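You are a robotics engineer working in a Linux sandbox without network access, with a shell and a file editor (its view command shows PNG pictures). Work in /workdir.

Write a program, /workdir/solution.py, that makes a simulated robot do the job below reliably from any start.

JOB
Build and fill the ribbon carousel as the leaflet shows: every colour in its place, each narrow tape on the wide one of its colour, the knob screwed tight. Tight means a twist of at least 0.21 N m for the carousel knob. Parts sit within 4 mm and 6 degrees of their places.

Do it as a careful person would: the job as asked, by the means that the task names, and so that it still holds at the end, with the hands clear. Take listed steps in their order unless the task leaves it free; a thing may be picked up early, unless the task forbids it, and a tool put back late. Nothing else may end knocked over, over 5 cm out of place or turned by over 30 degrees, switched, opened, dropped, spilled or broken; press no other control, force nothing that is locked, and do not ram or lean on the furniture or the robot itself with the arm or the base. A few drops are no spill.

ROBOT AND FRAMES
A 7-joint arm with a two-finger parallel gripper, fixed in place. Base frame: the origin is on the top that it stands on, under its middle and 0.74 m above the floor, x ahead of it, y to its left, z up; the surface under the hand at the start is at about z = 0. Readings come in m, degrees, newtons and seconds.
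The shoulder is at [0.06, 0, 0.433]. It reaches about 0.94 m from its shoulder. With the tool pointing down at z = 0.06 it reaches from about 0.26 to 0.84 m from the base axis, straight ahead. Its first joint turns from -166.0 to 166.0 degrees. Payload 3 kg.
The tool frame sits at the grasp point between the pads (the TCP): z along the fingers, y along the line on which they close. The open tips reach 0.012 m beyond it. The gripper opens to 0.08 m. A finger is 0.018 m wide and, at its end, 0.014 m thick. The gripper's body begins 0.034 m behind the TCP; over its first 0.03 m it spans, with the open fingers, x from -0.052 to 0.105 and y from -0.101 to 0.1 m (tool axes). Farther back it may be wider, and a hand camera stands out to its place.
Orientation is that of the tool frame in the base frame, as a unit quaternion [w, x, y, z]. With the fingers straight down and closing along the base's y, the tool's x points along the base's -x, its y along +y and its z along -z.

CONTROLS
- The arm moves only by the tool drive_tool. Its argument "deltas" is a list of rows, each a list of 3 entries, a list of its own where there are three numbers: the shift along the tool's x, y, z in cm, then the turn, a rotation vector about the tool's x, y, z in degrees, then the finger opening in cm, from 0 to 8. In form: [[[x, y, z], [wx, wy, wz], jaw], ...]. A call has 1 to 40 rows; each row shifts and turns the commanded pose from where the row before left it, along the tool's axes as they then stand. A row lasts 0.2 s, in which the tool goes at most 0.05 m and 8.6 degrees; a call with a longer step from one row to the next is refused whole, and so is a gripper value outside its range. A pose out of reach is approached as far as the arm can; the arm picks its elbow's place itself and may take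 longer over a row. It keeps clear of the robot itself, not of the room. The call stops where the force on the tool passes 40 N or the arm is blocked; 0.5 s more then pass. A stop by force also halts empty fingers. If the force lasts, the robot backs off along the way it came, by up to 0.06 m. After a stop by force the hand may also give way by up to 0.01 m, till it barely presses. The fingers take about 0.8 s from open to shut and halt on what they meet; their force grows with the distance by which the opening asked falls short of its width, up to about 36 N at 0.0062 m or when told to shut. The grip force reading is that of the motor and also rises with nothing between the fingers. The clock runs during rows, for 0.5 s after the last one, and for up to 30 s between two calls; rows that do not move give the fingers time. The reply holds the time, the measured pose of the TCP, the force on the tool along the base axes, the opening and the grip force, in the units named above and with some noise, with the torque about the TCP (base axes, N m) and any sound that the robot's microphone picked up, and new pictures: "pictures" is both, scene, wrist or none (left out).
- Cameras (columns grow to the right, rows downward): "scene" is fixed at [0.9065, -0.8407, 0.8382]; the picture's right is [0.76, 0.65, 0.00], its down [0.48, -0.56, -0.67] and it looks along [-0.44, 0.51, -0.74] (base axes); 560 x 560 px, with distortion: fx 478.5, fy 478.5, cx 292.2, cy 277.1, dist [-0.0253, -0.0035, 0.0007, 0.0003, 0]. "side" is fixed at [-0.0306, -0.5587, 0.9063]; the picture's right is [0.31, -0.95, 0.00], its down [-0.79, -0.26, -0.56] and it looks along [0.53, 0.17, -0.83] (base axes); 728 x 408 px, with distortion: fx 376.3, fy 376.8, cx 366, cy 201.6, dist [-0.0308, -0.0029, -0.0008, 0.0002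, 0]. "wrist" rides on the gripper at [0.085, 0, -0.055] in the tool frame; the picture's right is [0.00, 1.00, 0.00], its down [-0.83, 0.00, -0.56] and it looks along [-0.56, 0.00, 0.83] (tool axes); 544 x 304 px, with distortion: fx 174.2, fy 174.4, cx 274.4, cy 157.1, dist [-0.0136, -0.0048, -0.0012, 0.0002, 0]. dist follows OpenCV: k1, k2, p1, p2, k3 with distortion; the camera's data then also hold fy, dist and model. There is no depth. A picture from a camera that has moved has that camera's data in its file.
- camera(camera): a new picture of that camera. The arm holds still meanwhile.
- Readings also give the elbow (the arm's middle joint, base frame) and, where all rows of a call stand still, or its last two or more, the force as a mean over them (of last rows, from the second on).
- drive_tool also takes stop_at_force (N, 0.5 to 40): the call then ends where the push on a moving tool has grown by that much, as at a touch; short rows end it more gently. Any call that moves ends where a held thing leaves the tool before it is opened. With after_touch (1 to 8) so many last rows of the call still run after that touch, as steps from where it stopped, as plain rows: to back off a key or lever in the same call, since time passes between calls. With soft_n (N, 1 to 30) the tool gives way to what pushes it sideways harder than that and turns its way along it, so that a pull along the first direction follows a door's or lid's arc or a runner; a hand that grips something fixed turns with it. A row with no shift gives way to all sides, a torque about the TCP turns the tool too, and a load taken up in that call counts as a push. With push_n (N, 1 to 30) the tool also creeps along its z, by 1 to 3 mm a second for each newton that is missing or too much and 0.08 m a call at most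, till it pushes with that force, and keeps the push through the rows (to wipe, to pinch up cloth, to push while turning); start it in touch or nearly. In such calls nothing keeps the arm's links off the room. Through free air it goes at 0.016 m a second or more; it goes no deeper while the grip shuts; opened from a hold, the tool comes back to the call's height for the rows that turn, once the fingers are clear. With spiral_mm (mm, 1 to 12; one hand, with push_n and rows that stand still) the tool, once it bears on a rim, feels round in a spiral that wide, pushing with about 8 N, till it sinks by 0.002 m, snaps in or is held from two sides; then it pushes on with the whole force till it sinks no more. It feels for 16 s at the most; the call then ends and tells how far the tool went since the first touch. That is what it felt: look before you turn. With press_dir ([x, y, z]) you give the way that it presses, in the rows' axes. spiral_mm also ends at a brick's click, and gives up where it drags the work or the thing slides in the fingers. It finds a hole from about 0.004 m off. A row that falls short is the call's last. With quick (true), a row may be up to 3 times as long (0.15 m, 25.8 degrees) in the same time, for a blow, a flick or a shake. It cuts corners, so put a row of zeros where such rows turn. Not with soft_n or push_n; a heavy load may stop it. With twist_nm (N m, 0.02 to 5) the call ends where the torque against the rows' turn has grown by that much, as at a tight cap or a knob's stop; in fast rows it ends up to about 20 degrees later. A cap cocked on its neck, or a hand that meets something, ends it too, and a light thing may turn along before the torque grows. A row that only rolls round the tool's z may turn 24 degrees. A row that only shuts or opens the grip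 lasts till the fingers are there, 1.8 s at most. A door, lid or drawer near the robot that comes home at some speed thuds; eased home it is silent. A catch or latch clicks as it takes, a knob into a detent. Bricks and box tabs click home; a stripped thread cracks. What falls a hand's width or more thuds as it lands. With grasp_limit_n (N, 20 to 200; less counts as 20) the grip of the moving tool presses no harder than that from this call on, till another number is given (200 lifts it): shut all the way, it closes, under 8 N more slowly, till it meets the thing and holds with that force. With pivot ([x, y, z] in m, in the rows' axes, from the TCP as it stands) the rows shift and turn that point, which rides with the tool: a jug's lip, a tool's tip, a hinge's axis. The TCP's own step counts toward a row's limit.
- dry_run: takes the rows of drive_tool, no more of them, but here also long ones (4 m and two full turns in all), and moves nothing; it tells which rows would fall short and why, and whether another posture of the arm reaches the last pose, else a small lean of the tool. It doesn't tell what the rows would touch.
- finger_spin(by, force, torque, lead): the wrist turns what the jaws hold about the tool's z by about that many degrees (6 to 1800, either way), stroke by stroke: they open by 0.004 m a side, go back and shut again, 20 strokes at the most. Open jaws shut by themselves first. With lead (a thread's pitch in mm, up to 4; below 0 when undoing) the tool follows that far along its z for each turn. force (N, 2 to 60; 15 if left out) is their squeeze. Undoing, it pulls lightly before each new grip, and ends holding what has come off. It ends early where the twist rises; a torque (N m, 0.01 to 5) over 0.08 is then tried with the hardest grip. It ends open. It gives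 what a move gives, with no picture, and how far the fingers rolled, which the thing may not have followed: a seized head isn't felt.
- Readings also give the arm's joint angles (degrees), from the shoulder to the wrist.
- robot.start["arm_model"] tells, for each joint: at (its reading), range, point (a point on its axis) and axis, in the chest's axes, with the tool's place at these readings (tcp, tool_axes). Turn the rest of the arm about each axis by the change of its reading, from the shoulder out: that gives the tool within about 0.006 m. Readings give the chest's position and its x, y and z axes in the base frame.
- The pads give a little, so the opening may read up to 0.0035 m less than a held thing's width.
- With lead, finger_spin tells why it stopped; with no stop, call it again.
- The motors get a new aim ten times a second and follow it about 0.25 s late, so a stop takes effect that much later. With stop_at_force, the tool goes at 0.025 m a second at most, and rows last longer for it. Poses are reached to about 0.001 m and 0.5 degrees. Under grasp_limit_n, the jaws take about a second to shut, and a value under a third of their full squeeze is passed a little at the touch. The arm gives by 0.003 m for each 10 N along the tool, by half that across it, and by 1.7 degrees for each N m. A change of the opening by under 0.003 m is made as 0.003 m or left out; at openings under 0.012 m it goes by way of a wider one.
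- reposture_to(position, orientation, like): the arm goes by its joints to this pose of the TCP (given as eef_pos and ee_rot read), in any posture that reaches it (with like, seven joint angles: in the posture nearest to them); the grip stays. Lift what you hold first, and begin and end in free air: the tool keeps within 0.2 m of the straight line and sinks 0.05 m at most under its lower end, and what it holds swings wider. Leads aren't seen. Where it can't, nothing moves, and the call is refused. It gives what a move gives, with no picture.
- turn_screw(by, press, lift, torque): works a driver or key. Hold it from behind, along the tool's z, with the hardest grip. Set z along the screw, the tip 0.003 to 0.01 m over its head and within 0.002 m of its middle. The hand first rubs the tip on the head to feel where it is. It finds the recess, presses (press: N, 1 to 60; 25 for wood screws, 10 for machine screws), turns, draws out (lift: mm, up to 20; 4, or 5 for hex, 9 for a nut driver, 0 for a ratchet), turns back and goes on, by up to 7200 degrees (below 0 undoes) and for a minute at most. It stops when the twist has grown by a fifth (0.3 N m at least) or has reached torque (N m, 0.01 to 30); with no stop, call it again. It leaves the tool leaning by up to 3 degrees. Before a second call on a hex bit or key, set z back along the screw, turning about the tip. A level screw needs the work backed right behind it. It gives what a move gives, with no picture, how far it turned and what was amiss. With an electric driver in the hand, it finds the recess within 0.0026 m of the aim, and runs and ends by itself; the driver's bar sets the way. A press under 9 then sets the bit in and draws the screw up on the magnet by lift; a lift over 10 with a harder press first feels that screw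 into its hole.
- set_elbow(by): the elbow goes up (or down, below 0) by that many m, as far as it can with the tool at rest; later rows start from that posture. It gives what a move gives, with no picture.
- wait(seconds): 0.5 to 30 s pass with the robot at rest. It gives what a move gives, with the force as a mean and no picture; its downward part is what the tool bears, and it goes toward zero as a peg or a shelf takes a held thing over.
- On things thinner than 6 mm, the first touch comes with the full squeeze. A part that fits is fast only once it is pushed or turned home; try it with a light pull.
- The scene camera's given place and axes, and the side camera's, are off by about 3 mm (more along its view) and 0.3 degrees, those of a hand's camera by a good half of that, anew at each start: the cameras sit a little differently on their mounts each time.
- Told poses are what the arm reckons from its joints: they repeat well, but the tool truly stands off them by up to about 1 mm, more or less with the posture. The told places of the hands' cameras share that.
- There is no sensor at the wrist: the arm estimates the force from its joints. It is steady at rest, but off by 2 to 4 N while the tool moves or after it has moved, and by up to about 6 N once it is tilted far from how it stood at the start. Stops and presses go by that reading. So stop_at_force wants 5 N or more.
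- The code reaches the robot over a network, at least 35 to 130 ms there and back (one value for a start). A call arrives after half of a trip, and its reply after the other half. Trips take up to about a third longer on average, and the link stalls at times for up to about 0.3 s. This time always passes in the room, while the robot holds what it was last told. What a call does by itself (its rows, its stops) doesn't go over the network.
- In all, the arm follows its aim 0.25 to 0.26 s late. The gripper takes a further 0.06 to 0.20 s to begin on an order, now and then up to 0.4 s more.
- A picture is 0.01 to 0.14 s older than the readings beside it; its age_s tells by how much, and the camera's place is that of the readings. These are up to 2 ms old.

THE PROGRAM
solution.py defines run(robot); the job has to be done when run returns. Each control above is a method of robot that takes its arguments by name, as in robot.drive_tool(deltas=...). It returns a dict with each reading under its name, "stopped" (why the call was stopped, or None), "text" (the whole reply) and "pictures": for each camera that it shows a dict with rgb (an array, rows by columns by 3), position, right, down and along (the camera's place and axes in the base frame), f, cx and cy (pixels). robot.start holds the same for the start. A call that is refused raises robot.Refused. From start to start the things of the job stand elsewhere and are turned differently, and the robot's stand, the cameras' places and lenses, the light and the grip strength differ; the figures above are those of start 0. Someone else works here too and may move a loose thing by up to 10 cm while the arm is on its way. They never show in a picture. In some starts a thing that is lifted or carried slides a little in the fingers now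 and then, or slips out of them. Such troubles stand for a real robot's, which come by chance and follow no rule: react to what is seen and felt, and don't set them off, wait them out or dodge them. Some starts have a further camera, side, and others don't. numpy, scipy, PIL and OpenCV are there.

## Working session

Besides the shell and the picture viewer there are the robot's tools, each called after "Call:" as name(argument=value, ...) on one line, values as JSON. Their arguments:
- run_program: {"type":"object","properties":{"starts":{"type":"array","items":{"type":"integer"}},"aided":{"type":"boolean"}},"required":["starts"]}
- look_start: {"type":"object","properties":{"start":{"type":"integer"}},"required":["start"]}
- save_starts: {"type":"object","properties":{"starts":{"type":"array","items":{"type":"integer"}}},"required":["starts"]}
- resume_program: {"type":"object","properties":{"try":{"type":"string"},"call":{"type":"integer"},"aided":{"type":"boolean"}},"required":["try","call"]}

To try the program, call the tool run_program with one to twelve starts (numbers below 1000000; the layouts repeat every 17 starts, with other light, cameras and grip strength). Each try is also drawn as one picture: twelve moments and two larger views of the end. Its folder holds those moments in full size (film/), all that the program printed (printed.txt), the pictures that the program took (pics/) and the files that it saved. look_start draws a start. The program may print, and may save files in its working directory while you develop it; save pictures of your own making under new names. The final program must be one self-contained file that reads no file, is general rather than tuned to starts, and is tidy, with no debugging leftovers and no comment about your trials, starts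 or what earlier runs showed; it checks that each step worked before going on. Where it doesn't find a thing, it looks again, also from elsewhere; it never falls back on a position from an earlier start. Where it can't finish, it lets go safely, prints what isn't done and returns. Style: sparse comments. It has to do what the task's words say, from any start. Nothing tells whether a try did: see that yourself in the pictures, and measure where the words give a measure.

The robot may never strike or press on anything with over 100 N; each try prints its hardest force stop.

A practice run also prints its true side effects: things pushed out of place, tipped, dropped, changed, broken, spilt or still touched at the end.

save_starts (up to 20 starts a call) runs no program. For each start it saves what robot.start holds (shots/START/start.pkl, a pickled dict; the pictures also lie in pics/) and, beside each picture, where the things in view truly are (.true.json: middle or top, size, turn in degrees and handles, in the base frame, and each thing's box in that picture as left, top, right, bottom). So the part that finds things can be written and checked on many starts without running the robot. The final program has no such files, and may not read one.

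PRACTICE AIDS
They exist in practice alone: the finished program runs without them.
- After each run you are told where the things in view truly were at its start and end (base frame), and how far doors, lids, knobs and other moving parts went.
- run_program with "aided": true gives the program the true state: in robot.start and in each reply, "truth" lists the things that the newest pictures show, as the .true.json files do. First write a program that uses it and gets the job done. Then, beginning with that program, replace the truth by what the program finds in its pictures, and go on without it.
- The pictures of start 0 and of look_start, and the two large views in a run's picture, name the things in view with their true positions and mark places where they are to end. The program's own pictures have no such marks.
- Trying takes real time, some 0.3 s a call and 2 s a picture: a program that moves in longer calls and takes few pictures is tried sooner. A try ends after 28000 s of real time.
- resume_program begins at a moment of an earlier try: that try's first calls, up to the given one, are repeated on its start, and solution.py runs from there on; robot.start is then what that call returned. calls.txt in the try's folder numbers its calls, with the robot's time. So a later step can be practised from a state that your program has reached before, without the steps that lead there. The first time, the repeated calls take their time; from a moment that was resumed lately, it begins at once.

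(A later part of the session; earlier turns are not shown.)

```bash
cd /workdir && cat src/f_job.py
```

```text
# ---------------------------------------------------------------- the job

THREAD = 0.0085
PITCH = 1.25
TIGHT = 0.21


class Job:
    def __init__(self, robot):
        self.robot, self.arm, self.bench = robot, Arm(robot), Bench()
        self.planner = Planner(self.bench, self.arm)
        self.held = self.origin = None

    def travel(self, plan):
        """Goes to where a plan begins. A way that fails is retraced, and its goal shunned from then on."""
        arm = self.arm
        if plan is None:
            raise Trouble("no pose of the arm serves")
        route = self.planner.route(plan.joints, self.held) or []
        poses = [arm.chain.forward(joints)[0] for joints in route[:-1]] + [plan.ready]
        debug("route", len(route), np.array([p.p for p in poses]).round(3).tolist(), plan.joints.round())
        for pose, joints in zip(poses, route):
            before = arm.pose, arm.joints
            arrived = arm.swing_to(pose, joints)
            self.check_hold()
            if not arrived:
                arm.swing_to(*before)
                break
        if not (route and arm.at(plan.ready)):
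            self.planner.shunned.append(plan.ready)
            raise Trouble("the arm did not get through")

    def check_hold(self):
        if self.held and self.arm.opening < self.held.width - 0.005:
            raise Trouble(f"the {self.held.part.name} left the fingers")

    def view_from(self, place, heading):
        for _ in range(3):
            try:
                self.travel(self.planner.vantage(place, heading))
                break
            except Trouble:
                self.arm.move(self.arm.aim.shifted(Z * 0.03), stop_at_force=10)
        return self.arm.look()

    def find_kit(self):
        """Finds the base, the mat and the leaflet, swinging the arm out of the way if it hides them."""
        arm, pictures = self.arm, self.robot.start["pictures"]
        azimuth = bearing(arm.pose.p - arm.chain.shoulder)
        for heading in (azimuth, 0, -55, 55, None):
            for view in map(View, pictures.values()):
                if self.bench.find_base(view):
                    self.bench.find_leaflet([view])
                    return
            if heading is not None:
                arm.move(arm.aim.shifted(Z * (0.45 - arm.aim.p[2])))
                pose = tool_down(turn(Z * heading) @ (0.45, 0, 0.45), heading + 180)
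                arm.swing_to(pose, arm.chain.solve(pose))
                pictures = {name: self.robot.camera(camera=name)["pictures"][name] for name in pictures}
        raise Trouble("the carousel's base is not to be seen")

    def calibrate(self):
        """Looks at the base from three sides, which tells its place and how the wrist camera sits."""
        arm, bench = self.arm, self.bench
        rough = bench.base
        for within in (0.045, 0.11, 0.11):
            azimuth, views, places = bearing(bench.base.p - arm.chain.shoulder), [], []
            for side in (110, -150, -30):
                views.append(self.view_from(bench.base.p + Z * 0.19, azimuth + side))
                _, pose = best(scan(BASE, None, [bench.base], views[-1:], within, 0.003), bench.base)
                bench.base = level(fit(BASE, pose, views[-1:], UPRIGHT))
                places.append(bench.base.p)
            mount, bench.base = calibrate(BASE, Pose(np.mean(places, 0), bench.base.R), views)
            if all((rate(BASE, None, bench.base, [view.correct(mount, arm.gain)]) or 0) > CLEAR for view in views):
                break
        else:
            raise Trouble("the views of the carousel's base do not agree")
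        arm.mount, arm.gain = mount, bench.white_balance(views)
        views = [view.correct(arm.mount, arm.gain) for view in views]
        error = (bench.base.p - rough.p) * (1, 1, 0)
        if np.linalg.norm(error) < 0.04:
            bench.mat, bench.leaflet = bench.mat.shifted(error), bench.leaflet.shifted(error)
        debug("calibrated", arm.mount.p * 1000, rotvec(arm.mount.R), bench.base.p, (bench.base.p - rough.p) * 1000,
              [round(rate(BASE, None, bench.base, [v]), 2) for v in views], arm.gain)
        return views

    def survey(self, close=False):
        """Pictures of the whole mat; the close ones look from its other side."""
        mat = self.bench.mat
        if close:
            return [self.view_from(mat((x, y, 0.16)), bearing(mat.R[:, 1]))
                    for y, way in ((-0.17, 1), (0.0, -1)) for x in way * span(0.37, 0.18)]
        return [self.view_from(mat((x, -0.13, 0.22)), bearing(-mat.R[:, 1])) for x in (-0.24, 0, 0.24)]

    def look_around(self, place):
        """Pictures of a place from three sides."""
        azimuth = bearing(place - self.arm.chain.shoulder)
        height = 0.14 + self.bench.floor(place) / 2
        return [self.view_from(np.r_[place[:2], height], azimuth + side) for side in (190, 80, -30)]

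    def search(self, part, views):
        """Looks for a part that isn't where it was: in the views at hand, around its last place, then everywhere."""
        bench = self.bench
        if part.last is not None and not part.racked:
            if views:
                bench.share_out([part], views, GOOD, part.last)
            if part.pose is None:
                views = self.look_around(part.last)
                keep_survey(views, self, part)
                bench.share_out([part], views, 0.4, part.last, toppled=True)
        for close in (False, True):
            if part.pose is None:
                views = views + self.survey(close)
                keep_survey(views, self, part)
                if part.racked:
                    bench.find_rack(views)
                else:
                    bench.share_out([part], views, FAINT if close else CLEAR, toppled=True)
        if part.pose is None:
            part.blanks = []
            raise Trouble(f"the {part.name} is not to be seen")

    def pick(self, part):
        """Takes a part and lifts it clear. It is looked at from two heights, lest it has been moved."""
        arm, bench = self.arm, self.bench
        plan, views = None, []
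        for _ in range(10):
            if part.pose is None:
                self.search(part, views)
                views = []
            plan = self.planner.grasp(part, plan and plan.tool)
            if plan is None:
                raise HemmedIn(f"the {part.name} is out of reach or hemmed in")
            debug(" grasp", part.name, plan.cost, plan.tool.axis.round(2), bearing(plan.tool.R[:, 0]))
            jaw = in_hand(part, plan.tool).width + PLAY
            if abs(arm.jaw - jaw) > MM:
                arm.grip(jaw)
            if not views or not arm.at(plan.ready, 0.012, 15):
                self.travel(plan)
                views = [arm.look()]
                keep(part, "far", views[-1], self)
                bench.refit(part, views)
                if part.pose:
                    bench.review(part, views)
                    bench.tell_twins(part, views)
                else:
                    part.miss()
                    self.planner.shunned.append(plan.ready)
                continue
            before = part.pose(part.shape.middle)
            self.approach(plan, plan.tool.shifted(-plan.tool.axis * 0.03))
            views = [arm.look()]
            keep(part, "near", views[-1], self)
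            bench.refit(part, views, 0.006)
            if part.pose and np.linalg.norm(part.pose(part.shape.middle) - before) < 0.004:
                tool = plan.tool.shifted(part.pose(part.shape.middle) - before)
                self.approach(plan, tool.shifted(-tool.axis * 0.022), tool)
                self.origin = plan._replace(tool=tool, target=part.pose)
                return self.close_on(part, tool)
            arm.move(plan.ready)
            views = [arm.look()]
            if part.pose:
                bench.refit(part, views)
            else:
                self.planner.shunned.append(plan.ready)
        raise Trouble(f"the {part.name} does not keep still")

    def go(self, *goals, **options):
        arrived = self.arm.move(*goals, **options)
        self.check_hold()
        if not arrived:
            raise Trouble("the hand was held up")

    def approach(self, plan, *goals):
        if not (self.arm.move(*goals, stop_at_force=8) or self.arm.at(goals[-1], 2.5 * MM)):
            self.planner.shunned.append(plan.ready)
            raise Trouble("the hand was held up")

    def close_on(self, part, tool):
        arm = self.arm
        self.held = in_hand(part, arm.pose)
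        arm.grip(0)
        debug("  closed", arm.opening, part.width, self.held.pose.p * 1000)
        if abs(arm.opening - self.held.width + 0.001) > 0.004:
            self.held, part.racked = None, False
            part.miss()
            raise Trouble(f"the fingers did not close on the {part.name}")
        if part.shape is KNOB and self.bench.over_seat(part, part.pose.p, 0.003):
            return
        cloud = self.bench.cloud(part)
        pin = cloud[np.linalg.norm((cloud - part.pose.p)[:, :2], axis=1) < part.shape.radius + 0.004, 2]
        rise = 0.012 + max(pin.max(initial=0) - part.pose.p[2], 0)
        part.pose, part.racked = None, False
        self.go(tool.shifted(Z * rise), tool.shifted(Z * rise - tool.axis * max(STAND_OFF - rise, 0.002)))
        mishap(self, part)

    def sight_held(self, view):
        """Measures how the held part sits in the fingers; it may have slid down or, more rarely, swung."""
        part, tool = self.held.part, view.hand.pose
        shape, before = part.shape, tool @ self.held.pose
        paint = part.paint if shape is DOWEL else None
        guesses = []
        for slide, pitch in lattice(np.arange(0, 0.025, 0.0015), (0, -10, 10, -20, 20)):
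            pose = (tool @ Pose(R=turn(Y * pitch)) @ self.held.pose).shifted(-Z * slide)
            doubt = 0.03 * (slide > 0) + slide + abs(pitch) * (0.012 if shape is DOWEL else 0.005)
            guesses.append((view.match(shape, paint, pose, blur=1.0)[0][0] - doubt, doubt, pose))
        found = []
        for _, doubt, pose in [(0, 0, before)] + sorted(guesses, key=lambda item: -item[0])[:3]:
            slack = Slack((0.3, 0.2, 3) if doubt else (1, 0.2, 0.4), (0.1, 0.5, 1 if shape is DECK else 0.01), tool.R)
            pose = fit(shape, pose, [view], slack, reaches=(4, 3, 2, 1.5, 1.5))
            found.append(((rate(shape, paint, pose, [view]) or 0.0) - doubt, pose))
        score, pose = best(found)
        debug("  held", score, (pose(shape.middle) - before(shape.middle)) @ tool.R * 1000, rotvec(pose.R @ before.R.T) @ tool.R)
        if score > FAINT:
            self.held = Held(part, tool.inverse() @ pose)

    def sight_carousel(self, view):
        """Finds the carousel again, near its last place or farther off; true if it was seen."""
        bench = self.bench
        others = [(self.held.part.shape, view.hand.pose @ self.held.pose)] if self.held else []
        shape = bench.carousel()

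        def tried(pose):
            pose = level(fit(shape, pose, [view], Slack((2, 2, 0.01), (0.01, 0.01, 0.5)), others))
            return rate(shape, None, pose, [view], others) or 0.0, pose

        score, pose = tried(bench.base)
        if score < FAIR:
            guesses = [Pose(bench.base.p + shift, turn(Z * spin) @ bench.base.R)
                       for shift in lattice(span(0.11, 0.035), span(0.11, 0.035), [0.0]) for spin in (-24, -12, 0, 12, 24)]
            found = scan(shape, None, guesses, [view], 0.018, 0.002, others)[:4]
            found = [tried(tried(guess)[1]) for _, guess in found]
            score, pose = best([(score, pose)] + [item for item in found if item[0] > max(FAIR, score + 0.1)])
        debug("  base", score, (pose.p - bench.base.p) * 1000, rotvec(pose.R @ bench.base.R.T)[2])
        if score > FAINT:
            bench.base = pose
        return score > FAINT

    def hover(self, part):
        """Brings the held part over its seat; gives the plan that seats it, or None if there is none."""
        arm, bench = self.arm, self.bench
        plan = None
        for _ in range(5):
            first = plan is None
            plan = self.planner.berth(self.held, bench.seat(part), part.entry, plan and plan.tool)
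            if plan is None:
                return None
            if not first and arm.at(plan.ready, 0.008, 6):
                return plan
            debug(" berth", plan.cost, bearing(plan.tool.R[:, 0]))
            self.travel(plan)
            view = arm.look()
            keep(part, "over", view, self)
            self.sight_held(view)
            if part.shape is not DECK and not self.sight_carousel(view):
                raise Trouble("the carousel is not to be seen")
        raise Trouble(f"the {part.name} does not keep still in the fingers")

    def lower(self, part, tool):
        """Lowers the held part, feeling for the way on wherever it bears early; true if it is on its pin or in its hole."""
        arm = self.arm
        rest, play = (THREAD, 0.002) if part.shape is KNOB else (fall(self.held), 0.004)
        self.go(tool.shifted(Z * (part.entry + 0.006)))
        for _ in range(4):
            arm.move(arm.aim.shifted(Z * (tool.p[2] + rest - arm.aim.p[2])), pace=0.003, stop_at_force=7)
            self.check_hold()
            gap = arm.pose.p[2] - tool.p[2]
            debug("  gap", (arm.pose.p - tool.p) * 1000, rest * 1000)
            if gap > rest + play:
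                arm.feel_in(2 if part.shape is DECK else 8)
                self.check_hold()
            if not rest + play < arm.pose.p[2] - tool.p[2] < gap - 0.002:
                break
        debug("  gap", (arm.pose.p - tool.p) * 1000, rest * 1000)
        return arm.pose.p[2] - tool.p[2] < max(part.entry - 0.005, rest + 0.005)

    def let_go(self, opening):
        self.held = None
        self.arm.grip(opening)
        self.go(self.arm.aim.shifted(Z * 0.05))

    def mount(self, part):
        """Puts the held part in its place, or on the mat if it can't go there from this hold."""
        if part.pose:
            # The knob was taken on its rod and may be on its thread, so it was not lifted.
            return self.finish(part, self.arm.aim.shifted(self.bench.seat(part).p - part.pose.p))
        for _ in range(3):
            plan = self.hover(part)
            if plan is None:
                break
            if self.lower(part, plan.tool):
                return self.finish(part, plan.tool)
            self.planner.shunned.append(plan.ready)
            self.go(self.arm.aim.shifted(Z * 0.015))
        self.park()

    def finish(self, part, tool):
        part.pose, part.last = None, self.bench.seat(part).p
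        if part.shape is KNOB:
            self.screw(part, tool)
        self.let_go(part.width + 0.008)
        self.inspect(part)

    def inspect(self, part):
        """Sees whether a part that was let go sits on its seat; in doubt, from several sides."""
        bench, view = self.bench, self.arm.look()
        keep(part, "after", view, self)
        if part.shape is not DECK:
            self.sight_carousel(view)
        seat = bench.seat(part)
        score, pose = bench.on_pin(part, [view])
        debug("  after", score, (pose.p - seat.p) * 1000, angle(pose.axis, Z))
        if score < FAIR or np.linalg.norm(pose.p - seat.p) > 0.0035:
            views = self.look_around(seat.p)
            keep_survey(views, self, part)
            score, pose = bench.on_pin(part, views)
            debug("  after", score, (pose.p - seat.p) * 1000, angle(pose.axis, Z))
        part.mounted = score > CLEAR and np.linalg.norm(pose.p - seat.p) < 0.0035 and part.tight
        part.pose, part.last = pose if score > CLEAR and not part.mounted else None, seat.p

    def park(self):
        """Puts the held part on a free spot of the mat, or else back where it was."""
        arm, part = self.arm, self.held.part
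        plan = self.planner.parking(self.held) or self.origin
        self.travel(plan)
        self.sight_held(arm.look())
        floor, lowest = (pose(part.shape.skin)[:, 2].min() for pose in (plan.target, plan.tool @ self.held.pose))
        tool = plan.tool.shifted(Z * (floor - lowest))
        self.approach(plan, tool.shifted(Z * 0.008))
        arm.move(tool.shifted(-Z * 0.001), pace=0.003, stop_at_force=6)
        self.check_hold()
        part.pose = plan.target
        self.let_go(self.held.width + PLAY)

    def screw(self, knob, tool):
        """Runs the knob down its thread and tightens it; `tool` holds it when it is down."""
        arm, bench = self.arm, self.bench
        self.held, turning = None, 720
        # The thread only catches while the knob bears on it.
        arm.press(8)
        for _ in range(10):
            resisted = arm.spin(turning, math.copysign(PITCH, turning))
            if turning < 0:
                turning = 720
                continue
            arm.grip(knob.width + PLAY)
            view = arm.look()
            keep(knob, "spun", view, self)
            score, pose = bench.on_pin(knob, [view])
            height = (pose.p - bench.seat(knob).p)[2]
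            debug("  spun", resisted, score, height * 1000, arm.pose.p - tool.p)
            if score < FAINT:
                raise Trouble("the knob has not taken its thread")
            self.go(Pose((*arm.pose.p[:2], tool.p[2] + height), arm.pose.R))
            if resisted and height < 0.003:
                break
            turning = -540 if resisted else 720
        else:
            raise Trouble("the knob does not run down its thread")
        # The arm recoils from a twist stop, so the last stroke has none: there the limited grip slips instead.
        knob.tight = any(arm.wring(torque) for torque in TIGHT * np.array([1.3, 1.15, 1.05, 1.05]))
        debug("  tight", knob.tight)
        arm.wring(None)

    def recover(self, part):
        """Backs off after a mishap. A part that is still held stays so; else the scene is looked at anew."""
        arm = self.arm
        if self.held:
            part = self.held.part
            if arm.opening > self.held.width - 0.005:
                arm.move(arm.aim.shifted(Z * 0.02))
                return
            part.last = (arm.pose @ self.held.pose)(part.shape.middle)
        self.held = None
        arm.grip(max(arm.opening, part.width + PLAY))
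        arm.move(arm.aim.shifted(-arm.aim.axis * 0.05))
        if part.pose:
            self.bench.refit(part, [arm.look()])
        elif part.last is not None and self.bench.over_seat(part, part.last, 0.03):
            self.inspect(part)

    def make_room(self, part):
        """Moves a neighbour away from a part, if it is the neighbours that keep the hand from it; true if so."""
        gaps = {other: np.linalg.norm(other.pose.p - part.pose.p) - other.shape.radius
                for other in self.bench.parts if other.pose and other is not part and not (other.racked or other.mounted)}
        others = sorted((other for other in gaps if gaps[other] < 0.1), key=gaps.get)
        if others and self.planner.grasp(part, despite=others):
            for other in filter(self.planner.grasp, others):
                self.pick(other)
                self.park()
                return True
        return False

    def doubt(self, part):
        """Looks well at a part that can't be taken; unless it is plain to see, it is sought anew."""
        bench, views = self.bench, self.look_around(part.pose.p)
        bench.refit(part, views)
        if part.pose and not part.racked:
            if (rate(part.shape, part.paint, part.pose, views, bench.things(part)) or 0) < GOOD:
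                part.miss()

    def fit_part(self, part, patient):
        """Mounts a part, beginning anew after each mishap. One that is hemmed in waits for its turn, if patient."""
        for _ in range(6):
            try:
                if self.held and self.held.part is not part:
                    self.park()
                try:
                    if not self.held:
                        checkpoint(self, part.name)
                        self.pick(part)
                    self.mount(part)
                except HemmedIn as trouble:
                    part.trouble = str(trouble)
                    debug("HEMMED", part.name, part.pose.p, part.pose.axis)
                    if patient:
                        return
                    if not self.make_room(part):
                        self.doubt(part)
            except Trouble as trouble:
                part.trouble = str(trouble)
                print(f"{part.name}: {trouble}; trying again")
                debug("TROUBLE", trouble, self.arm.pose.p, self.arm.opening)
                self.recover(part)
            if part.mounted:
                return

    def build(self):
        if not resume(self):
            self.find_kit()
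            views = self.calibrate() + self.survey()
            keep_survey(views, self)
            self.bench.find_mat(views)
            self.bench.find_leaflet(views)
            if not self.bench.take_stock(views, 0.4):
                views += self.survey(close=True)
                keep_survey(views, self)
                self.bench.take_stock(views, FAINT)
        for step in [list(parts) for _, parts in groupby(self.bench.parts, lambda part: part.shape)]:
            if step[0].name == STOP_AFTER: return debug("halt")
            for patient in (True, False, False):
                for part in step:
                    if not part.mounted:
                        self.fit_part(part, patient)
            if not all(part.mounted for part in step):
                raise Trouble("; ".join(part.trouble for part in step if not part.mounted))

    def withdraw(self):
        """Sets down what is still held and lifts the hand clear."""
        arm = self.arm
        if self.held:
            try:
                self.park()
            except Trouble:
                arm.move(arm.aim.shifted(-Z * arm.aim.p[2]), stop_at_force=6)
                arm.grip(arm.opening + 0.01)
        arm.move(arm.aim.shifted(Z * 0.06))


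def run(robot):
    job = Job(robot := Counted(robot))
    try:
        job.build()
    except Exception as trouble:
        debug("STOPPED", __import__("traceback").format_exc())
        print(f"Stopped: {trouble}.")
    checkpoint(job, "end")
    job.withdraw()
    undone = [part.name for part in job.bench.parts if not part.mounted]
    print(f"Not done: {', '.join(undone)}." if undone else "The carousel is built and its knob is tight.")
```

```bash
cd /workdir && sed -n 88,175p runs/044_start104/log.txt | cut -c1-330; ls runs/044_start104 runs/044_start104/film; ls runs/044_start104/pics | tail -20
```

```text
 grasp orange spool 2.646 [0.0, -0.0, -1.0] 10.0
route 1 [[0.717, 0.206, 0.104]] [17.0, 52.0, -0.0, 90.0, -0.0, 38.0, -173.0]
  spot orange spool 0.933 [-0.32, 0.11, -0.05] [0.7162, 0.2066, 0.0083] 0.007
 grasp orange spool 2.626 [-0.0, -0.0, -1.0] 10.0
  spot orange spool 0.888 [-0.37, -0.14, -0.11] [0.7159, 0.2064, 0.0082] 0.07
  closed 0.05 0.052 [0.04, 0.0, 21.19]
 berth 0.592 -105.154
route 2 [[0.51, 0.124, 0.224], [0.51, 0.124, 0.114]] [16.0, 27.0, -0.0, 141.0, -0.0, 13.0, -59.0]
  held 0.817 [-0.96, 0.15, -0.35] [0.01, 0.13, 0.0]
  base 0.734 [0.09, -0.34, 0.0] 0.382
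FORCE40 drive_tool 110 {'stop_at_force': 7}
   SHORT [-0.2095, 0.2401, 0.3591] stopped in row 17: the force on the tool passed its limit at 40 N (the readings are from after the stop); the commanded pose is now the measured one [15.0, 38.0, 0.0, 137.0, -2.0, 6.0, -58.0] 
  gap [-0.1127, 0.3868, 0.3591] 0.0
  gap [-0.1127, 0.3868, 0.3591] 0.0
  base 0.595 [0.38, 0.09, 0.0] 0.412
  after 0.857 [-0.9465, -0.1765, 0.0309] 0.315
== purple spool call 113 t 199.0
 grasp purple spool 9.482 [0.37, 0.21, -0.91] 29.978
route 2 [[0.587, 0.144, 0.211], [0.782, 0.352, 0.093]] [25.0, 67.0, 1.0, 72.0, 3.0, 16.0, -187.0]
  spot purple spool 0.933 [-0.04, -0.14, 0.17] [0.8107, 0.3688, 0.0083] 0.067
 grasp purple spool 9.169 [0.37, 0.21, -0.91] 29.977
  spot purple spool 0.891 [-0.02, 0.1, 0.33] [0.8107, 0.3689, 0.0086] 0.052
  closed 0.051 0.052 [-6.28, 0.0, 15.38]
route 2 [[0.769, 0.193, 0.101], [0.516, -0.005, 0.096]] [15.0, 33.0, -10.0, 130.0, -23.0, 36.0, -29.0]
  held 0.836 [-0.8454, 0.1079, 0.0387] [-0.01, -0.3, -0.0]
== purple spool call 129 t 230.0
 grasp purple spool 3.162 [0.0, 0.0, -1.0] -130.0
route 1 [[0.515, -0.006, 0.105]] [-1.0, 27.0, -0.0, 143.0, 0.0, 10.0, -51.0]
  spot purple spool 0.926 [-0.27, 0.04, -0.23] [0.515, -0.0056, 0.0088] 0.022
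 grasp purple spool 3.16 [-0.0, -0.0, -1.0] -130.0
  spot purple spool 0.912 [-0.13, 0.4, -0.2] [0.5149, -0.0052, 0.0086] 0.073
  closed 0.05 0.052 [-0.51, 0.0, 21.14]
 berth 1.158 165.641
route 2 [[0.447, 0.084, 0.134], [0.509, 0.211, 0.114]] [25.0, 29.0, -0.0, 135.0, -0.0, 15.0, 40.0]
  held 0.756 [-1.85, 0.07, 0.22] [0.01, 1.22, -0.0]
  base 0.693 [-0.34, -0.35, 0.0] 0.181
  gap [-0.1239, 0.4081, 0.5011] 0.0
  gap [-0.1239, 0.4081, 0.5011] 0.0
  base 0.57 [-0.01, 0.01, 0.0] -0.095
  after 0.816 [-0.4, 0.6, -0.03] 0.135
== red spool call 144 t 255.3
 grasp red spool 4.022 [-0.17, -0.0, -0.98] 179.998
route 2 [[0.469, 0.151, 0.127], [0.423, 0.1, 0.104]] [12.0, 22.0, 3.0, 151.0, 5.0, 17.0, 10.0]
  spot red spool 0.944 [0.05, -0.09, -0.19] [0.4085, 0.1001, 0.0085] 0.017
 grasp red spool 3.992 [-0.17, -0.0, -0.98] 179.999
  spot red spool 0.925 [0.3012, 0.4717, 0.0364] [0.4088, 0.1006, 0.0085] 0.06
  closed 0.049 0.052 [-3.1, 0.0, 20.78]
 berth 1.315 -174.272
route 2 [[0.523, 0.182, 0.294], [0.598, 0.211, 0.114]] [20.0, 39.0, 1.0, 111.0, 3.0, 40.0, 13.0]
TROUBLE the red spool left the fingers [0.4865, 0.144, 0.1868] 0.0
   OFF [-1.26, -1.31, -1.88]
== red spool call 156 t 275.2
route 1 [[0.486, 0.144, 0.155]] [19.0, 18.0, -0.0, 146.0, 0.0, 16.0, -10.0]
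route 1 [[0.448, 0.131, 0.155]] [19.0, 14.0, -0.0, 153.0, 0.0, 13.0, 100.0]
route 1 [[0.486, 0.144, 0.155]] [19.0, 18.0, -0.0, 146.0, 0.0, 16.0, -150.0]
 grasp red spool 10.745 [-0.37, 0.16, -0.92] 163.164
route 2 [[0.402, 0.129, 0.148], [0.463, 0.186, 0.099]] [12.0, 31.0, 8.0, 132.0, 20.0, 36.0, 19.0]
  spot red spool 0.917 [-0.5083, -0.2783, 0.2744] [0.4325, 0.1989, 0.0085] 0.065
 grasp red spool 10.425 [-0.37, 0.17, -0.92] 163.164
  spot red spool 0.908 [0.2953, 0.2244, 0.3972] [0.4328, 0.1991, 0.0089] 0.063
TROUBLE the hand was held up [0.4378, 0.1974, 0.0358] 0.066
  spot red spool 0.895 [0.09, -0.04, -0.06] [0.4329, 0.199, 0.0088] 0.036
== red spool call 171 t 357.9
 grasp red spool 13.8 [-0.37, 0.12, -0.92] 166.488
route 1 [[0.464, 0.189, 0.101]] [14.0, 31.0, 7.0, 131.0, 17.0, 37.0, 19.0]
  spot red spool 0.92 [-0.02, -0.3, -0.07] [0.4329, 0.1987, 0.0088] 0.043
 grasp red spool 13.767 [-0.37, 0.12, -0.92] 166.487
  spot red spool 0.906 [-0.03, 0.65, -0.1] [0.4329, 0.1994, 0.0087] 0.045
TROUBLE the hand was held up [0.4378, 0.1979, 0.0352] 0.066
  spot red spool 0.904 [-0.04, -0.37, 0.24] [0.4328, 0.199, 0.0089] 0.031
== red spool call 179 t 425.8
 grasp red spool 18.775 [-0.37, 0.12, -0.92] 166.485
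route 1 [[0.464, 0.189, 0.101]] [14.0, 31.0, 7.0, 132.0, 17.0, 37.0, 19.0]
  spot red spool 0.921 [-0.29, -0.06, -0.14] [0.4326, 0.199, 0.0088] 0.023
 grasp red spool 18.763 [-0.37, 0.12, -0.92] 166.483
  spot red spool 0.91 [0.4013, -0.0253, 0.0558] [0.433, 0.1989, 0.0088] 0.016
TROUBLE the hand was held up [0.4377, 0.1977, 0.035] 0.066
  spot red spool 0.904 [-0.2578, 0.0573, 0.0532] [0.4327, 0.199, 0.0089] 0.016
== red spool call 187 t 493.5
 grasp red spool 23.751 [-0.37, 0.12, -0.92] 166.479
route 1 [[0.464, 0.189, 0.101]] [14.0, 31.0, 7.0, 132.0, 17.0, 37.0, 19.0]
  spot red spool 0.923 [0.08, -0.08, -0.01] [0.4328, 0.1989, 0.0089] 0.008
 grasp red spool 23.733 [-0.37, 0.12, -0.92] 166.475
  spot red spool 0.904 [-0.12, 0.18, -0.1] [0.4327, 0.1991, 0.0088] 0.024
TROUBLE the hand was held up [0.4369, 0.1973, 0.0351] 0.066
  spot red spool 0.901 [-0.02, -0.19, 0.03] [0.4326, 0.1989, 0.0088] 0.018
== red spool call 195 t 561.2
 grasp red spool 28.737 [-0.37, 0.12, -0.92] 166.466
runs/044_start104:
calls.txt
film
film.png
log.txt
marks.pkl
pics
printed.txt
shots.pkl
solution.py

runs/044_start104/film:
00_0s.png
01_52s.png
02_96s.png
03_122s.png
04_157s.png
05_197s.png
06_287s.png
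07_421s.png
08_557s.png
09_695s.png
10_1099s.png
11_1277s.png
322_wrist.json
322_wrist.png
324_wrist.json
324_wrist.png
326_wrist.json
326_wrist.png
330_wrist.json
330_wrist.png
332_wrist.json
332_wrist.png
335_wrist.json
335_wrist.png
339_wrist.json
339_wrist.png
341_wrist.json
341_wrist.png
343_wrist.json
343_wrist.png
347_wrist.json
347_wrist.png
```

```bash
cd /workdir && cat src/e_plan.py
```

```text
# ---------------------------------------------------------------- planning

# Boxes of the hand for y >= 0, in mm of the tool frame; the finger's count from its pad.
FINGER = np.array([[(-9.5, 0, -8), (9.5, 15, 12)], [(-10.5, 0, -20), (10.5, 21, -8)],
                   [(-10.5, 0, -34), (10.5, 27, -20)]]) * MM
PALM = np.array([[(-22, -1, -50), (22, 102, -34)], [(-31, -1, -110), (31, 102, -50)],
                 [(-52, -1, -110), (-20, 17, -56)], [(20, -1, -100), (70, 16, -50)],
                 [(68, -1, -80), (108, 16, -40)], [(-50, -1, -260), (50, 50, -110)]]) * MM
CORNERS = lattice((0, 1), (0, 1), (0, 1))
# Balls that fill the arm's links, in mm: along a joint's axis, along the next one's, radius.
FOREARM = np.array([(0, 80, 55), (-60, 88, 38), (-110, 80, 38), (-160, 55, 45), (-210, 10, 60), (0, 0, 55)]) * MM
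WRIST = np.array([(0, -140, 50), (0, -85, 50)]) * MM
COLUMN = np.array([(-260, 0, 70), (-200, 0, 62), (-140, 0, 62), (-80, 0, 62), (0, -65, 63), (0, 0, 63), (0, 65, 63)]) * MM
# What the arm keeps clear of: the carousel before its deck is on, and after.
HALF_BUILT = Shape([Lathe([(88, 0), (88, 66)]), Lathe([(6, 66), (6, 137)])], 88, 137)
BUILT = Shape([Lathe([(88, 0), (88, 106)]), Lathe([(16, 106), (16, 160)])], 88, 160)
STAND_OFF = 0.075
BERTH = 0.02
PLAY = 0.014
# What it costs to stand a part on the mat before it can be mounted, and to lay it elsewhere first.
DETOUR, LONG_DETOUR = 6, 20

Plan = namedtuple("Plan", "cost tool ready joints target", defaults=[None])


class Held(namedtuple("Held", "part pose")):
    """A part and its pose in the tool's axes."""

    @property
    def endwise(self):
        return abs(self.pose.axis[1]) > 0.7

    @property
    def width(self):
        return self.part.shape.height if self.endwise else self.part.width


def hand_boxes(opening):
    boxes = np.concatenate([FINGER + Y * opening / 2, PALM])
    boxes[len(FINGER):, 0, 1] = -boxes[len(FINGER):, 1, 1]
    return boxes


def room(tool, opening, cloud, held=None, enough=0.03):
    """Least distance from the hand, and what it holds, to a cloud of points."""
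    points = tool.local(cloud)
    points = points[(np.abs(points[:, :2]) < 0.11 + enough).all(1)]
    least = enough
    if held:
        shape = held.part.shape
        own = held.pose.local(points)
        least = shape.distance(own[np.linalg.norm(own - shape.middle, axis=1) < shape.size + enough]).min(initial=least)
    points[:, 1] = np.abs(points[:, 1])
    points = points[points[:, 2] < 0.012 + enough]
    for low, high in hand_boxes(opening):
        least = np.linalg.norm(np.maximum(np.maximum(low - points, points - high), 0), axis=1).min(initial=least)
    return least


def cheapest(options, assess):
    """The best plan among (least cost, option) pairs; `assess` gives a plan with the further cost, or None."""
    best = None
    for cost, option in sorted(options, key=lambda item: item[0]):
        if best and cost >= best.cost - 0.05:
            break
        plan = assess(option, best.cost - cost if best else np.inf)
        if plan and (not best or cost + plan.cost < best.cost):
            best = plan._replace(cost=cost + plan.cost)
    return best


class Planner:
    """Chooses grasps, places and ways that keep the hand and the arm off everything on the bench."""

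    def __init__(self, bench, arm):
        self.bench, self.arm, self.chain = bench, arm, arm.chain
        self.shunned = []

    def headroom(self, tool, opening):
        boxes = hand_boxes(opening)
        corners = (boxes[:, None, 0] + CORNERS * (boxes[:, None, 1] - boxes[:, None, 0])).reshape(-1, 3)
        corners = tool(np.vstack([corners, corners * (1, -1, 1)]))
        return (corners[:, 2] - MAT_TOP * (self.bench.overhang(corners) < 0.004)).min()

    def arm_room(self, joints):
        """Least distance from the forearm and the wrist to the leaflet, the carousel, the kit and the robot's column."""
        _, points, axes = self.chain.forward(joints)
        balls = np.vstack([points[5] + FOREARM[:, :2] @ axes[4:6], points[6] + WRIST[:, :2] @ axes[5:7]])
        column = points[0] + COLUMN[:, :2] @ axes[:2]
        carousel = BUILT if any(part.mounted and part.shape is DECK for part in self.bench.parts) else HALF_BUILT
        gaps = [LEAFLET.distance(self.bench.leaflet.local(balls)) - 0.002,
                carousel.distance(self.bench.base.local(balls)), balls[:, 2] - 0.06,
                (np.linalg.norm(balls[:, None] - column, axis=2) - COLUMN[:, 2]).min(1)]
        return (np.min(gaps, axis=0) - np.r_[FOREARM[:, 2], WRIST[:, 2]]).min()

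    def postures(self, tool, ready):
        """Plan for working at `tool`, coming from `ready`; None if the arm can't do both in one posture."""
        there = self.chain.solve(tool)
        joints = None if there is None else self.chain.solve(ready, there)
        if joints is None or np.abs(joints - there).max() > 50:
            return None
        free = min(self.arm_room(posture) for posture in (there, joints))
        if free < 0.014:
            return None
        failures = sum(alike(ready, pose, 0.035, 25) for pose in self.shunned)
        cost = np.abs(joints - self.arm.joints).max() / 500 + 2 * ramp(free, 0.04, 0.014) + 5 * failures
        return Plan(cost + max(map(self.chain.strain, (there, joints))), tool, ready, joints)

    def side_holds(self, part, awkward):
        """Ways to take a part by its sides, as (cost, tool pose). The awkward ones are many more, and askew."""
        shape, pose = part.shape, part.pose
        lying = abs(pose.axis[2]) < 0.6
        leans = np.array([30, 35, 40, 45, 55, 62, 68, 75, 90] if lying else [0, 10, 18, 25, 30, 35, 40, 46, 52])
        if awkward and not lying:
            leans = np.r_[leans, 58, 64, 70]
        spins = np.array([0, 20, -20, 180, 200, 160]) if lying else np.arange(0, 360, 10)
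        drops = np.array([0, -4, 4, 9, 0.45 * shape.height / MM] if lying else [0]) * MM
        step = (1.5 if shape is DOWEL else 5) if lying else 3
        ways = lattice(spins, (*leans, *-leans[leans > 0]), drops[drops < part.grip - 0.004], [0], [0])
        if awkward:
            ways = np.repeat(ways, 5 if lying else 12, 0)
            scatter = (5, 3, 0.004, 20, 4) if lying else (5, 3, 0, 11, 0)
            ways += np.random.default_rng(0).uniform(-1, 1, ways.shape) * scatter
        for axis in (pose.axis, -pose.axis) if part.reversible else (pose.axis,):
            level = unit(np.cross(Z, axis)) if abs(axis[2]) < 0.995 else unit(np.cross(axis, X))
            for spin, lean, drop, skew, aside in ways:
                closing = turn(axis * spin) @ level
                ahead = turn(closing * lean) @ -axis
                closing, ahead = np.array([closing, ahead]) @ turn(np.cross(closing, axis if lying else ahead) * skew).T
                if ahead[2] > -0.4:
                    continue
                tool = Pose(pose(shape.middle) + axis * (part.grip - drop - shape.height / 2) + closing * aside * MM,
                            np.c_[np.cross(closing, ahead), closing, ahead])
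                least = max((self.headroom(tool, part.width + PLAY) - 1.3 * MM) / ahead[2], 0)
                # The pads must reach past a lying part's axis, else they squeeze it out.
                most = 12 + (9 * abs(ahead @ axis) - 3) / math.sin(math.radians(abs(lean))) if lying else 9 if awkward else 7
                for back in np.arange(least / MM, 13 if shape is DECK else most, step):
                    cost = abs(lean) / 15 + back / 3 + abs(drop) / 0.006 + abs(skew) / 5 + 4 * abs(closing[2]) * lying
                    # Seen along the rack, the dowels hide each other.
                    cost += 2 * ramp(abs(closing @ pose.R[:, 1]), 0.6, 0.95) * part.racked
                    yield cost, tool.shifted(-ahead * back * MM)

    def end_holds(self, part):
        """Ways to take a lying part by its ends, as (cost, tool pose); they only serve to lay it elsewhere."""
        shape, pose = part.shape, part.pose
        if abs(pose.axis[2]) > 0.4:
            return
        for way, skew, side, lean in lattice((1, -1), span(12.1, 4), span(6.1, 2), span(21, 10)):
            if abs(side) + shape.height / MM / 2 * abs(math.sin(math.radians(skew))) > 6.5:
                continue
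            closing = turn(Z * skew) @ pose.axis * way
            ahead = turn(closing * lean) @ unit(closing * closing[2] - Z)
            R = np.c_[np.cross(closing, ahead), closing, ahead]
            tool = Pose(pose(shape.middle) + R[:, 0] * side * MM, R)
            least = max((self.headroom(tool, shape.height + PLAY) - 1.3 * MM) / ahead[2], 0)
            for back in np.arange(least / MM, 11, 2):
                yield abs(skew) / 4 + abs(side) / 3 + abs(lean) / 10 + back / 3, tool.shifted(-ahead * back * MM)

    def grasp(self, part, like=None, despite=()):
        """The best way to take a part, with what it will cost to mount it from that hold."""
        cloud = self.bench.cloud(part, *despite, near=part.pose.p)
        own = part.pose(part.shape.skin)
        onward = {}

        def assess(tool, budget):
            jaw = Held(part, tool.inverse() @ part.pose).width + PLAY
            if self.headroom(tool, jaw) < MM or room(tool, jaw, own) < 3 * MM:
                return None
            free = min(room(tool.shifted(-tool.axis * back), jaw, cloud) for back in (0, 0.02, 0.045))
            cost = 5 * ramp(free, 0.013, 0.002) ** 2
            if free < 1.5 * MM or cost > budget:
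                return None
            plan = self.postures(tool, tool.shifted(-tool.axis * STAND_OFF))
            if plan is None or plan.cost + cost > budget:
                return None
            held = in_hand(part, tool)
            key = tuple(np.round(np.r_[held.pose.p / 0.002, held.pose.R[:, ::2].ravel() * 12]))
            if key not in onward:
                mounting = self.berth(held, self.bench.seat(part), part.entry)
                detour = DETOUR if self.settled(held) else LONG_DETOUR
                onward[key] = min(mounting.cost, detour) if mounting else detour
            return plan._replace(cost=plan.cost + cost + onward[key])

        def change(tool):
            return 1.5 * ramp(np.linalg.norm(rotvec(tool.R @ like.R.T)), 3, 10) if like else 0.0

        plans = (cheapest([(cost + change(tool), tool) for cost, tool in holds], assess)
                 for holds in (self.side_holds(part, False), self.end_holds(part), self.side_holds(part, True)))
        return next(filter(None, plans), None)

    def berth(self, held, target, entry, like=None):
        """The best way to bring the held part down onto a target pose."""
        part = held.part
        mounting = np.allclose(target.p, self.bench.seat(part).p, atol=0.005)
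        if mounting and (held.endwise or part.shape is KNOB and angle(held.pose.axis, -Z) > 4):
            return None
        cloud = self.bench.cloud(part, near=target.p)
        drop = fall(held) if mounting else 0.0

        def assess(tool, budget):
            free = room(tool.shifted(Z * drop), held.width + 0.008, cloud) + 0.006 * (drop > 0)
            cost = 4 * ramp(free, 0.012, 0.002) ** 2
            if free < 2 * MM or cost > budget or self.headroom(tool, held.width) < 0.5 * MM:
                return None
            plan = self.postures(tool, tool.shifted(Z * (entry + BERTH)))
            return plan and plan._replace(cost=plan.cost + cost, target=target)

        options = []
        for heading in range(0, 360, 90 if part.shape is DECK and mounting else 10):
            tool = Pose(target.p, target.R @ turn(Z * heading)) @ held.pose.inverse()
            outward = unit(tool.R[:2, 0]) @ unit((target.p - self.bench.base.p)[:2]) if part.seat[:2].any() else 1.0
            change = 1.5 * ramp(np.linalg.norm(rotvec(tool.R @ like.R.T)), 6, 12) if like else 0.0
            options.append((0.3 * (1 - outward) + change, tool))
        return cheapest(options, assess)

    def settled(self, held):
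        """The hold with the part as it stands once let go on the mat, or None if the hand can't stand it there.
        From a slanting hold it may be set on its edge, leaning by up to half of what would tip it over."""
        shape, side = held.part.shape, np.sign(held.pose.axis[0])
        foot = shape.bodies[0].r[0]
        most = math.degrees(math.atan2(foot, shape.height / 2)) / 2
        for lean in np.clip(angle(held.pose.axis, -Z) - 20, 0, most) * np.array([1, 0.5, 0]):
            edge, R = X * foot * side, turn(Y * lean * side)
            pose = held.pose @ Pose(edge - R @ edge, R)
            clear = self.headroom(self.bench.mat @ pose.inverse(), held.width) > MM
            if clear and shape is not DOWEL and angle(pose.axis, -Z) < 56:
                return Held(held.part, pose)
        return None

    def parking(self, held):
        """A plan to put the held part on a free spot of the mat: standing, or else lying where it is better taken."""
        part, shape, mat = held.part, held.part.shape, self.bench.mat
        cloud = self.bench.cloud(part)
        cloud = cloud[cloud[:, 2] < 0.15]
        spots = []
        for place in mat(lattice(span(0.35, 0.025), np.arange(-0.2, 0.09, 0.02), [0.0])):
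            free = np.linalg.norm(cloud[:, :2] - place[:2], axis=1).min() - shape.size
            reach = np.linalg.norm((place - self.chain.shoulder)[:2])
            if free > 0.005 and self.bench.overhang(place) < -shape.size:
                spots.append((3 * ramp(free, 0.08, 0.005) + 20 * max(abs(reach - 0.52) - 0.14, 0)
                              + np.linalg.norm(place - self.arm.pose.p), place))
        spots.sort(key=lambda item: item[0])
        standing = self.settled(held)
        plan = standing and cheapest(spots[:25], lambda place, _: self.berth(standing, Pose(place, mat.R), 0.05))
        if plan:
            return plan

        def assess(target, _):
            trial = copy.copy(part)
            trial.pose = target
            plan = self.berth(held, target, 0.05)
            again = plan and self.grasp(trial)
            return again and plan._replace(cost=max(again.cost - 2 * DETOUR, 0))

        targets = [shape.resting(place, turn(Z * (bearing(self.chain.shoulder - place) + spin)) @ turn(Y * 90), MAT_TOP)
                   for spin in (0, 180, 60, -60, 120, -120) for _, place in spots[:24:6]]
        return cheapest([(i / 3, target) for i, target in enumerate(targets)], assess)

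    def vantage(self, place, heading):
        """A free pose with the tool pointing down, as near to the one asked as the arm can manage."""
        cloud = self.bench.cloud()
        inward = unit((self.chain.shoulder - place) * (1, 1, 0))

        def assess(tool, _):
            return self.postures(tool, tool) if room(tool, self.arm.jaw, cloud) > 0.024 else None

        return cheapest([(abs(spin) / 25 + abs(pull) / 0.05 + up / 0.04,
                          tool_down(place + inward * pull + Z * up, heading + spin))
                         for spin in (0, -20, 20, -45, 45, -90, 90) for pull in (0, 0.04, -0.04, 0.09, -0.09, 0.16, 0.25)
                         for up in (0, 0.04, 0.1)], assess)

    def route(self, goal, held=None):
        """Postures to pass through on the way to the goal posture, or None."""
        cloud = self.bench.cloud(held and held.part)
        opening = max(self.arm.jaw, self.arm.opening)

        def free(joints):
            tool = self.chain.forward(joints)[0]
            low = min(self.headroom(tool, opening), (tool @ held.pose)(held.part.shape.skin)[:, 2].min() if held else 1)
            return min(room(tool, opening, cloud, held), self.arm_room(joints), low / 3)

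        def passable(i, j):
            a, b = (self.chain.forward(nodes[k])[0].p for k in (i, j))
            length = np.linalg.norm(a - b) + 0.11 * np.radians(np.abs(nodes[i] - nodes[j]).max())
            shares = np.linspace(0, 1, 3 + int(length / 0.015))[1:-1]
            for share in sorted(shares, key=lambda s: abs(s - 0.5) % 0.25):
                need = min(0.018, spare[i] - 0.003 + 0.1 * share * length, spare[j] - 0.003 + 0.1 * (1 - share) * length)
                if free(nodes[i] + share * (nodes[j] - nodes[i])) < need:
                    return False
            return True

        nodes = [self.arm.joints, goal]
        spare = list(map(free, nodes))
        if passable(0, 1):
            return self.pieces(nodes[0], goal)
        for seed in (nodes[0], goal, (nodes[0] + goal) / 2):
            tool = self.chain.forward(seed)[0]
            out = unit((tool.p - self.chain.shoulder) * (1, 1, 0))
            for up, pull in lattice((0.025, 0.06, 0.11, 0.18, 0.27), (0, -0.08, 0.08, 0.2)):
                joints = self.chain.solve(tool.shifted(Z * up + out * pull), seed)
                if joints is not None and np.abs(joints - seed).max() < 70 and free(joints) > 0.02:
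                    nodes.append(joints)
                    spare.append(0.021)
        places = np.array([self.chain.forward(joints)[0].p for joints in nodes])
        costs = (0.7 + np.abs(np.array(nodes)[:, None] - nodes).max(2) / 40 + 6 * places[:, 2]
                 + 3 * np.linalg.norm(places[:, None] - places, axis=2))
        costs[0, 1], checked = np.inf, set()
        while True:
            before = dijkstra(costs, indices=0, return_predecessors=True)[1]
            if before[1] < 0:
                return None
            way = [1]
            while way[0]:
                way.insert(0, before[way[0]])
            for leg in zip(way, way[1:]):
                if leg not in checked and not passable(*leg):
                    costs[leg] = np.inf
                    break
                checked.add(leg)
            else:
                return [joints for i, j in zip(way, way[1:]) for joints in self.pieces(nodes[i], nodes[j])]

    def pieces(self, a, b):
        """Cuts a way by the joints into pieces so straight that the robot follows them as they are."""
        start, middle, end = (self.chain.forward(joints)[0].p for joints in (a, (a + b) / 2, b))
        if np.linalg.norm(middle - (start + end) / 2) < 0.12 and middle[2] > min(start[2], end[2]) - 0.035:
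            return [b]
        return self.pieces(a, (a + b) / 2) + self.pieces((a + b) / 2, b)


def in_hand(part, tool):
    """How a part sits once the pads have centred and squared it."""
    pose = tool.inverse() @ part.pose
    middle, axis = pose(part.shape.middle) * (1, 0, 1), unit(pose.axis * (1, 0, 1))
    if Held(part, pose).endwise:
        R = pose.R
    elif part.shape is DECK:
        R = swing(pose.axis, axis) @ pose.R
    else:
        axis = -axis if part.reversible and axis[2] > 0 else axis
        R = np.c_[np.cross(Y, axis), Y, axis]
    return Held(part, Pose(middle - R @ part.shape.middle, R))


def fall(held):
    """How far over its seat a part has to be let go, lest the pin that it goes on meets the palm."""
    return max(0.0, (held.pose(Z * held.part.entry)[2] + 0.029) / held.pose.axis[2])
```

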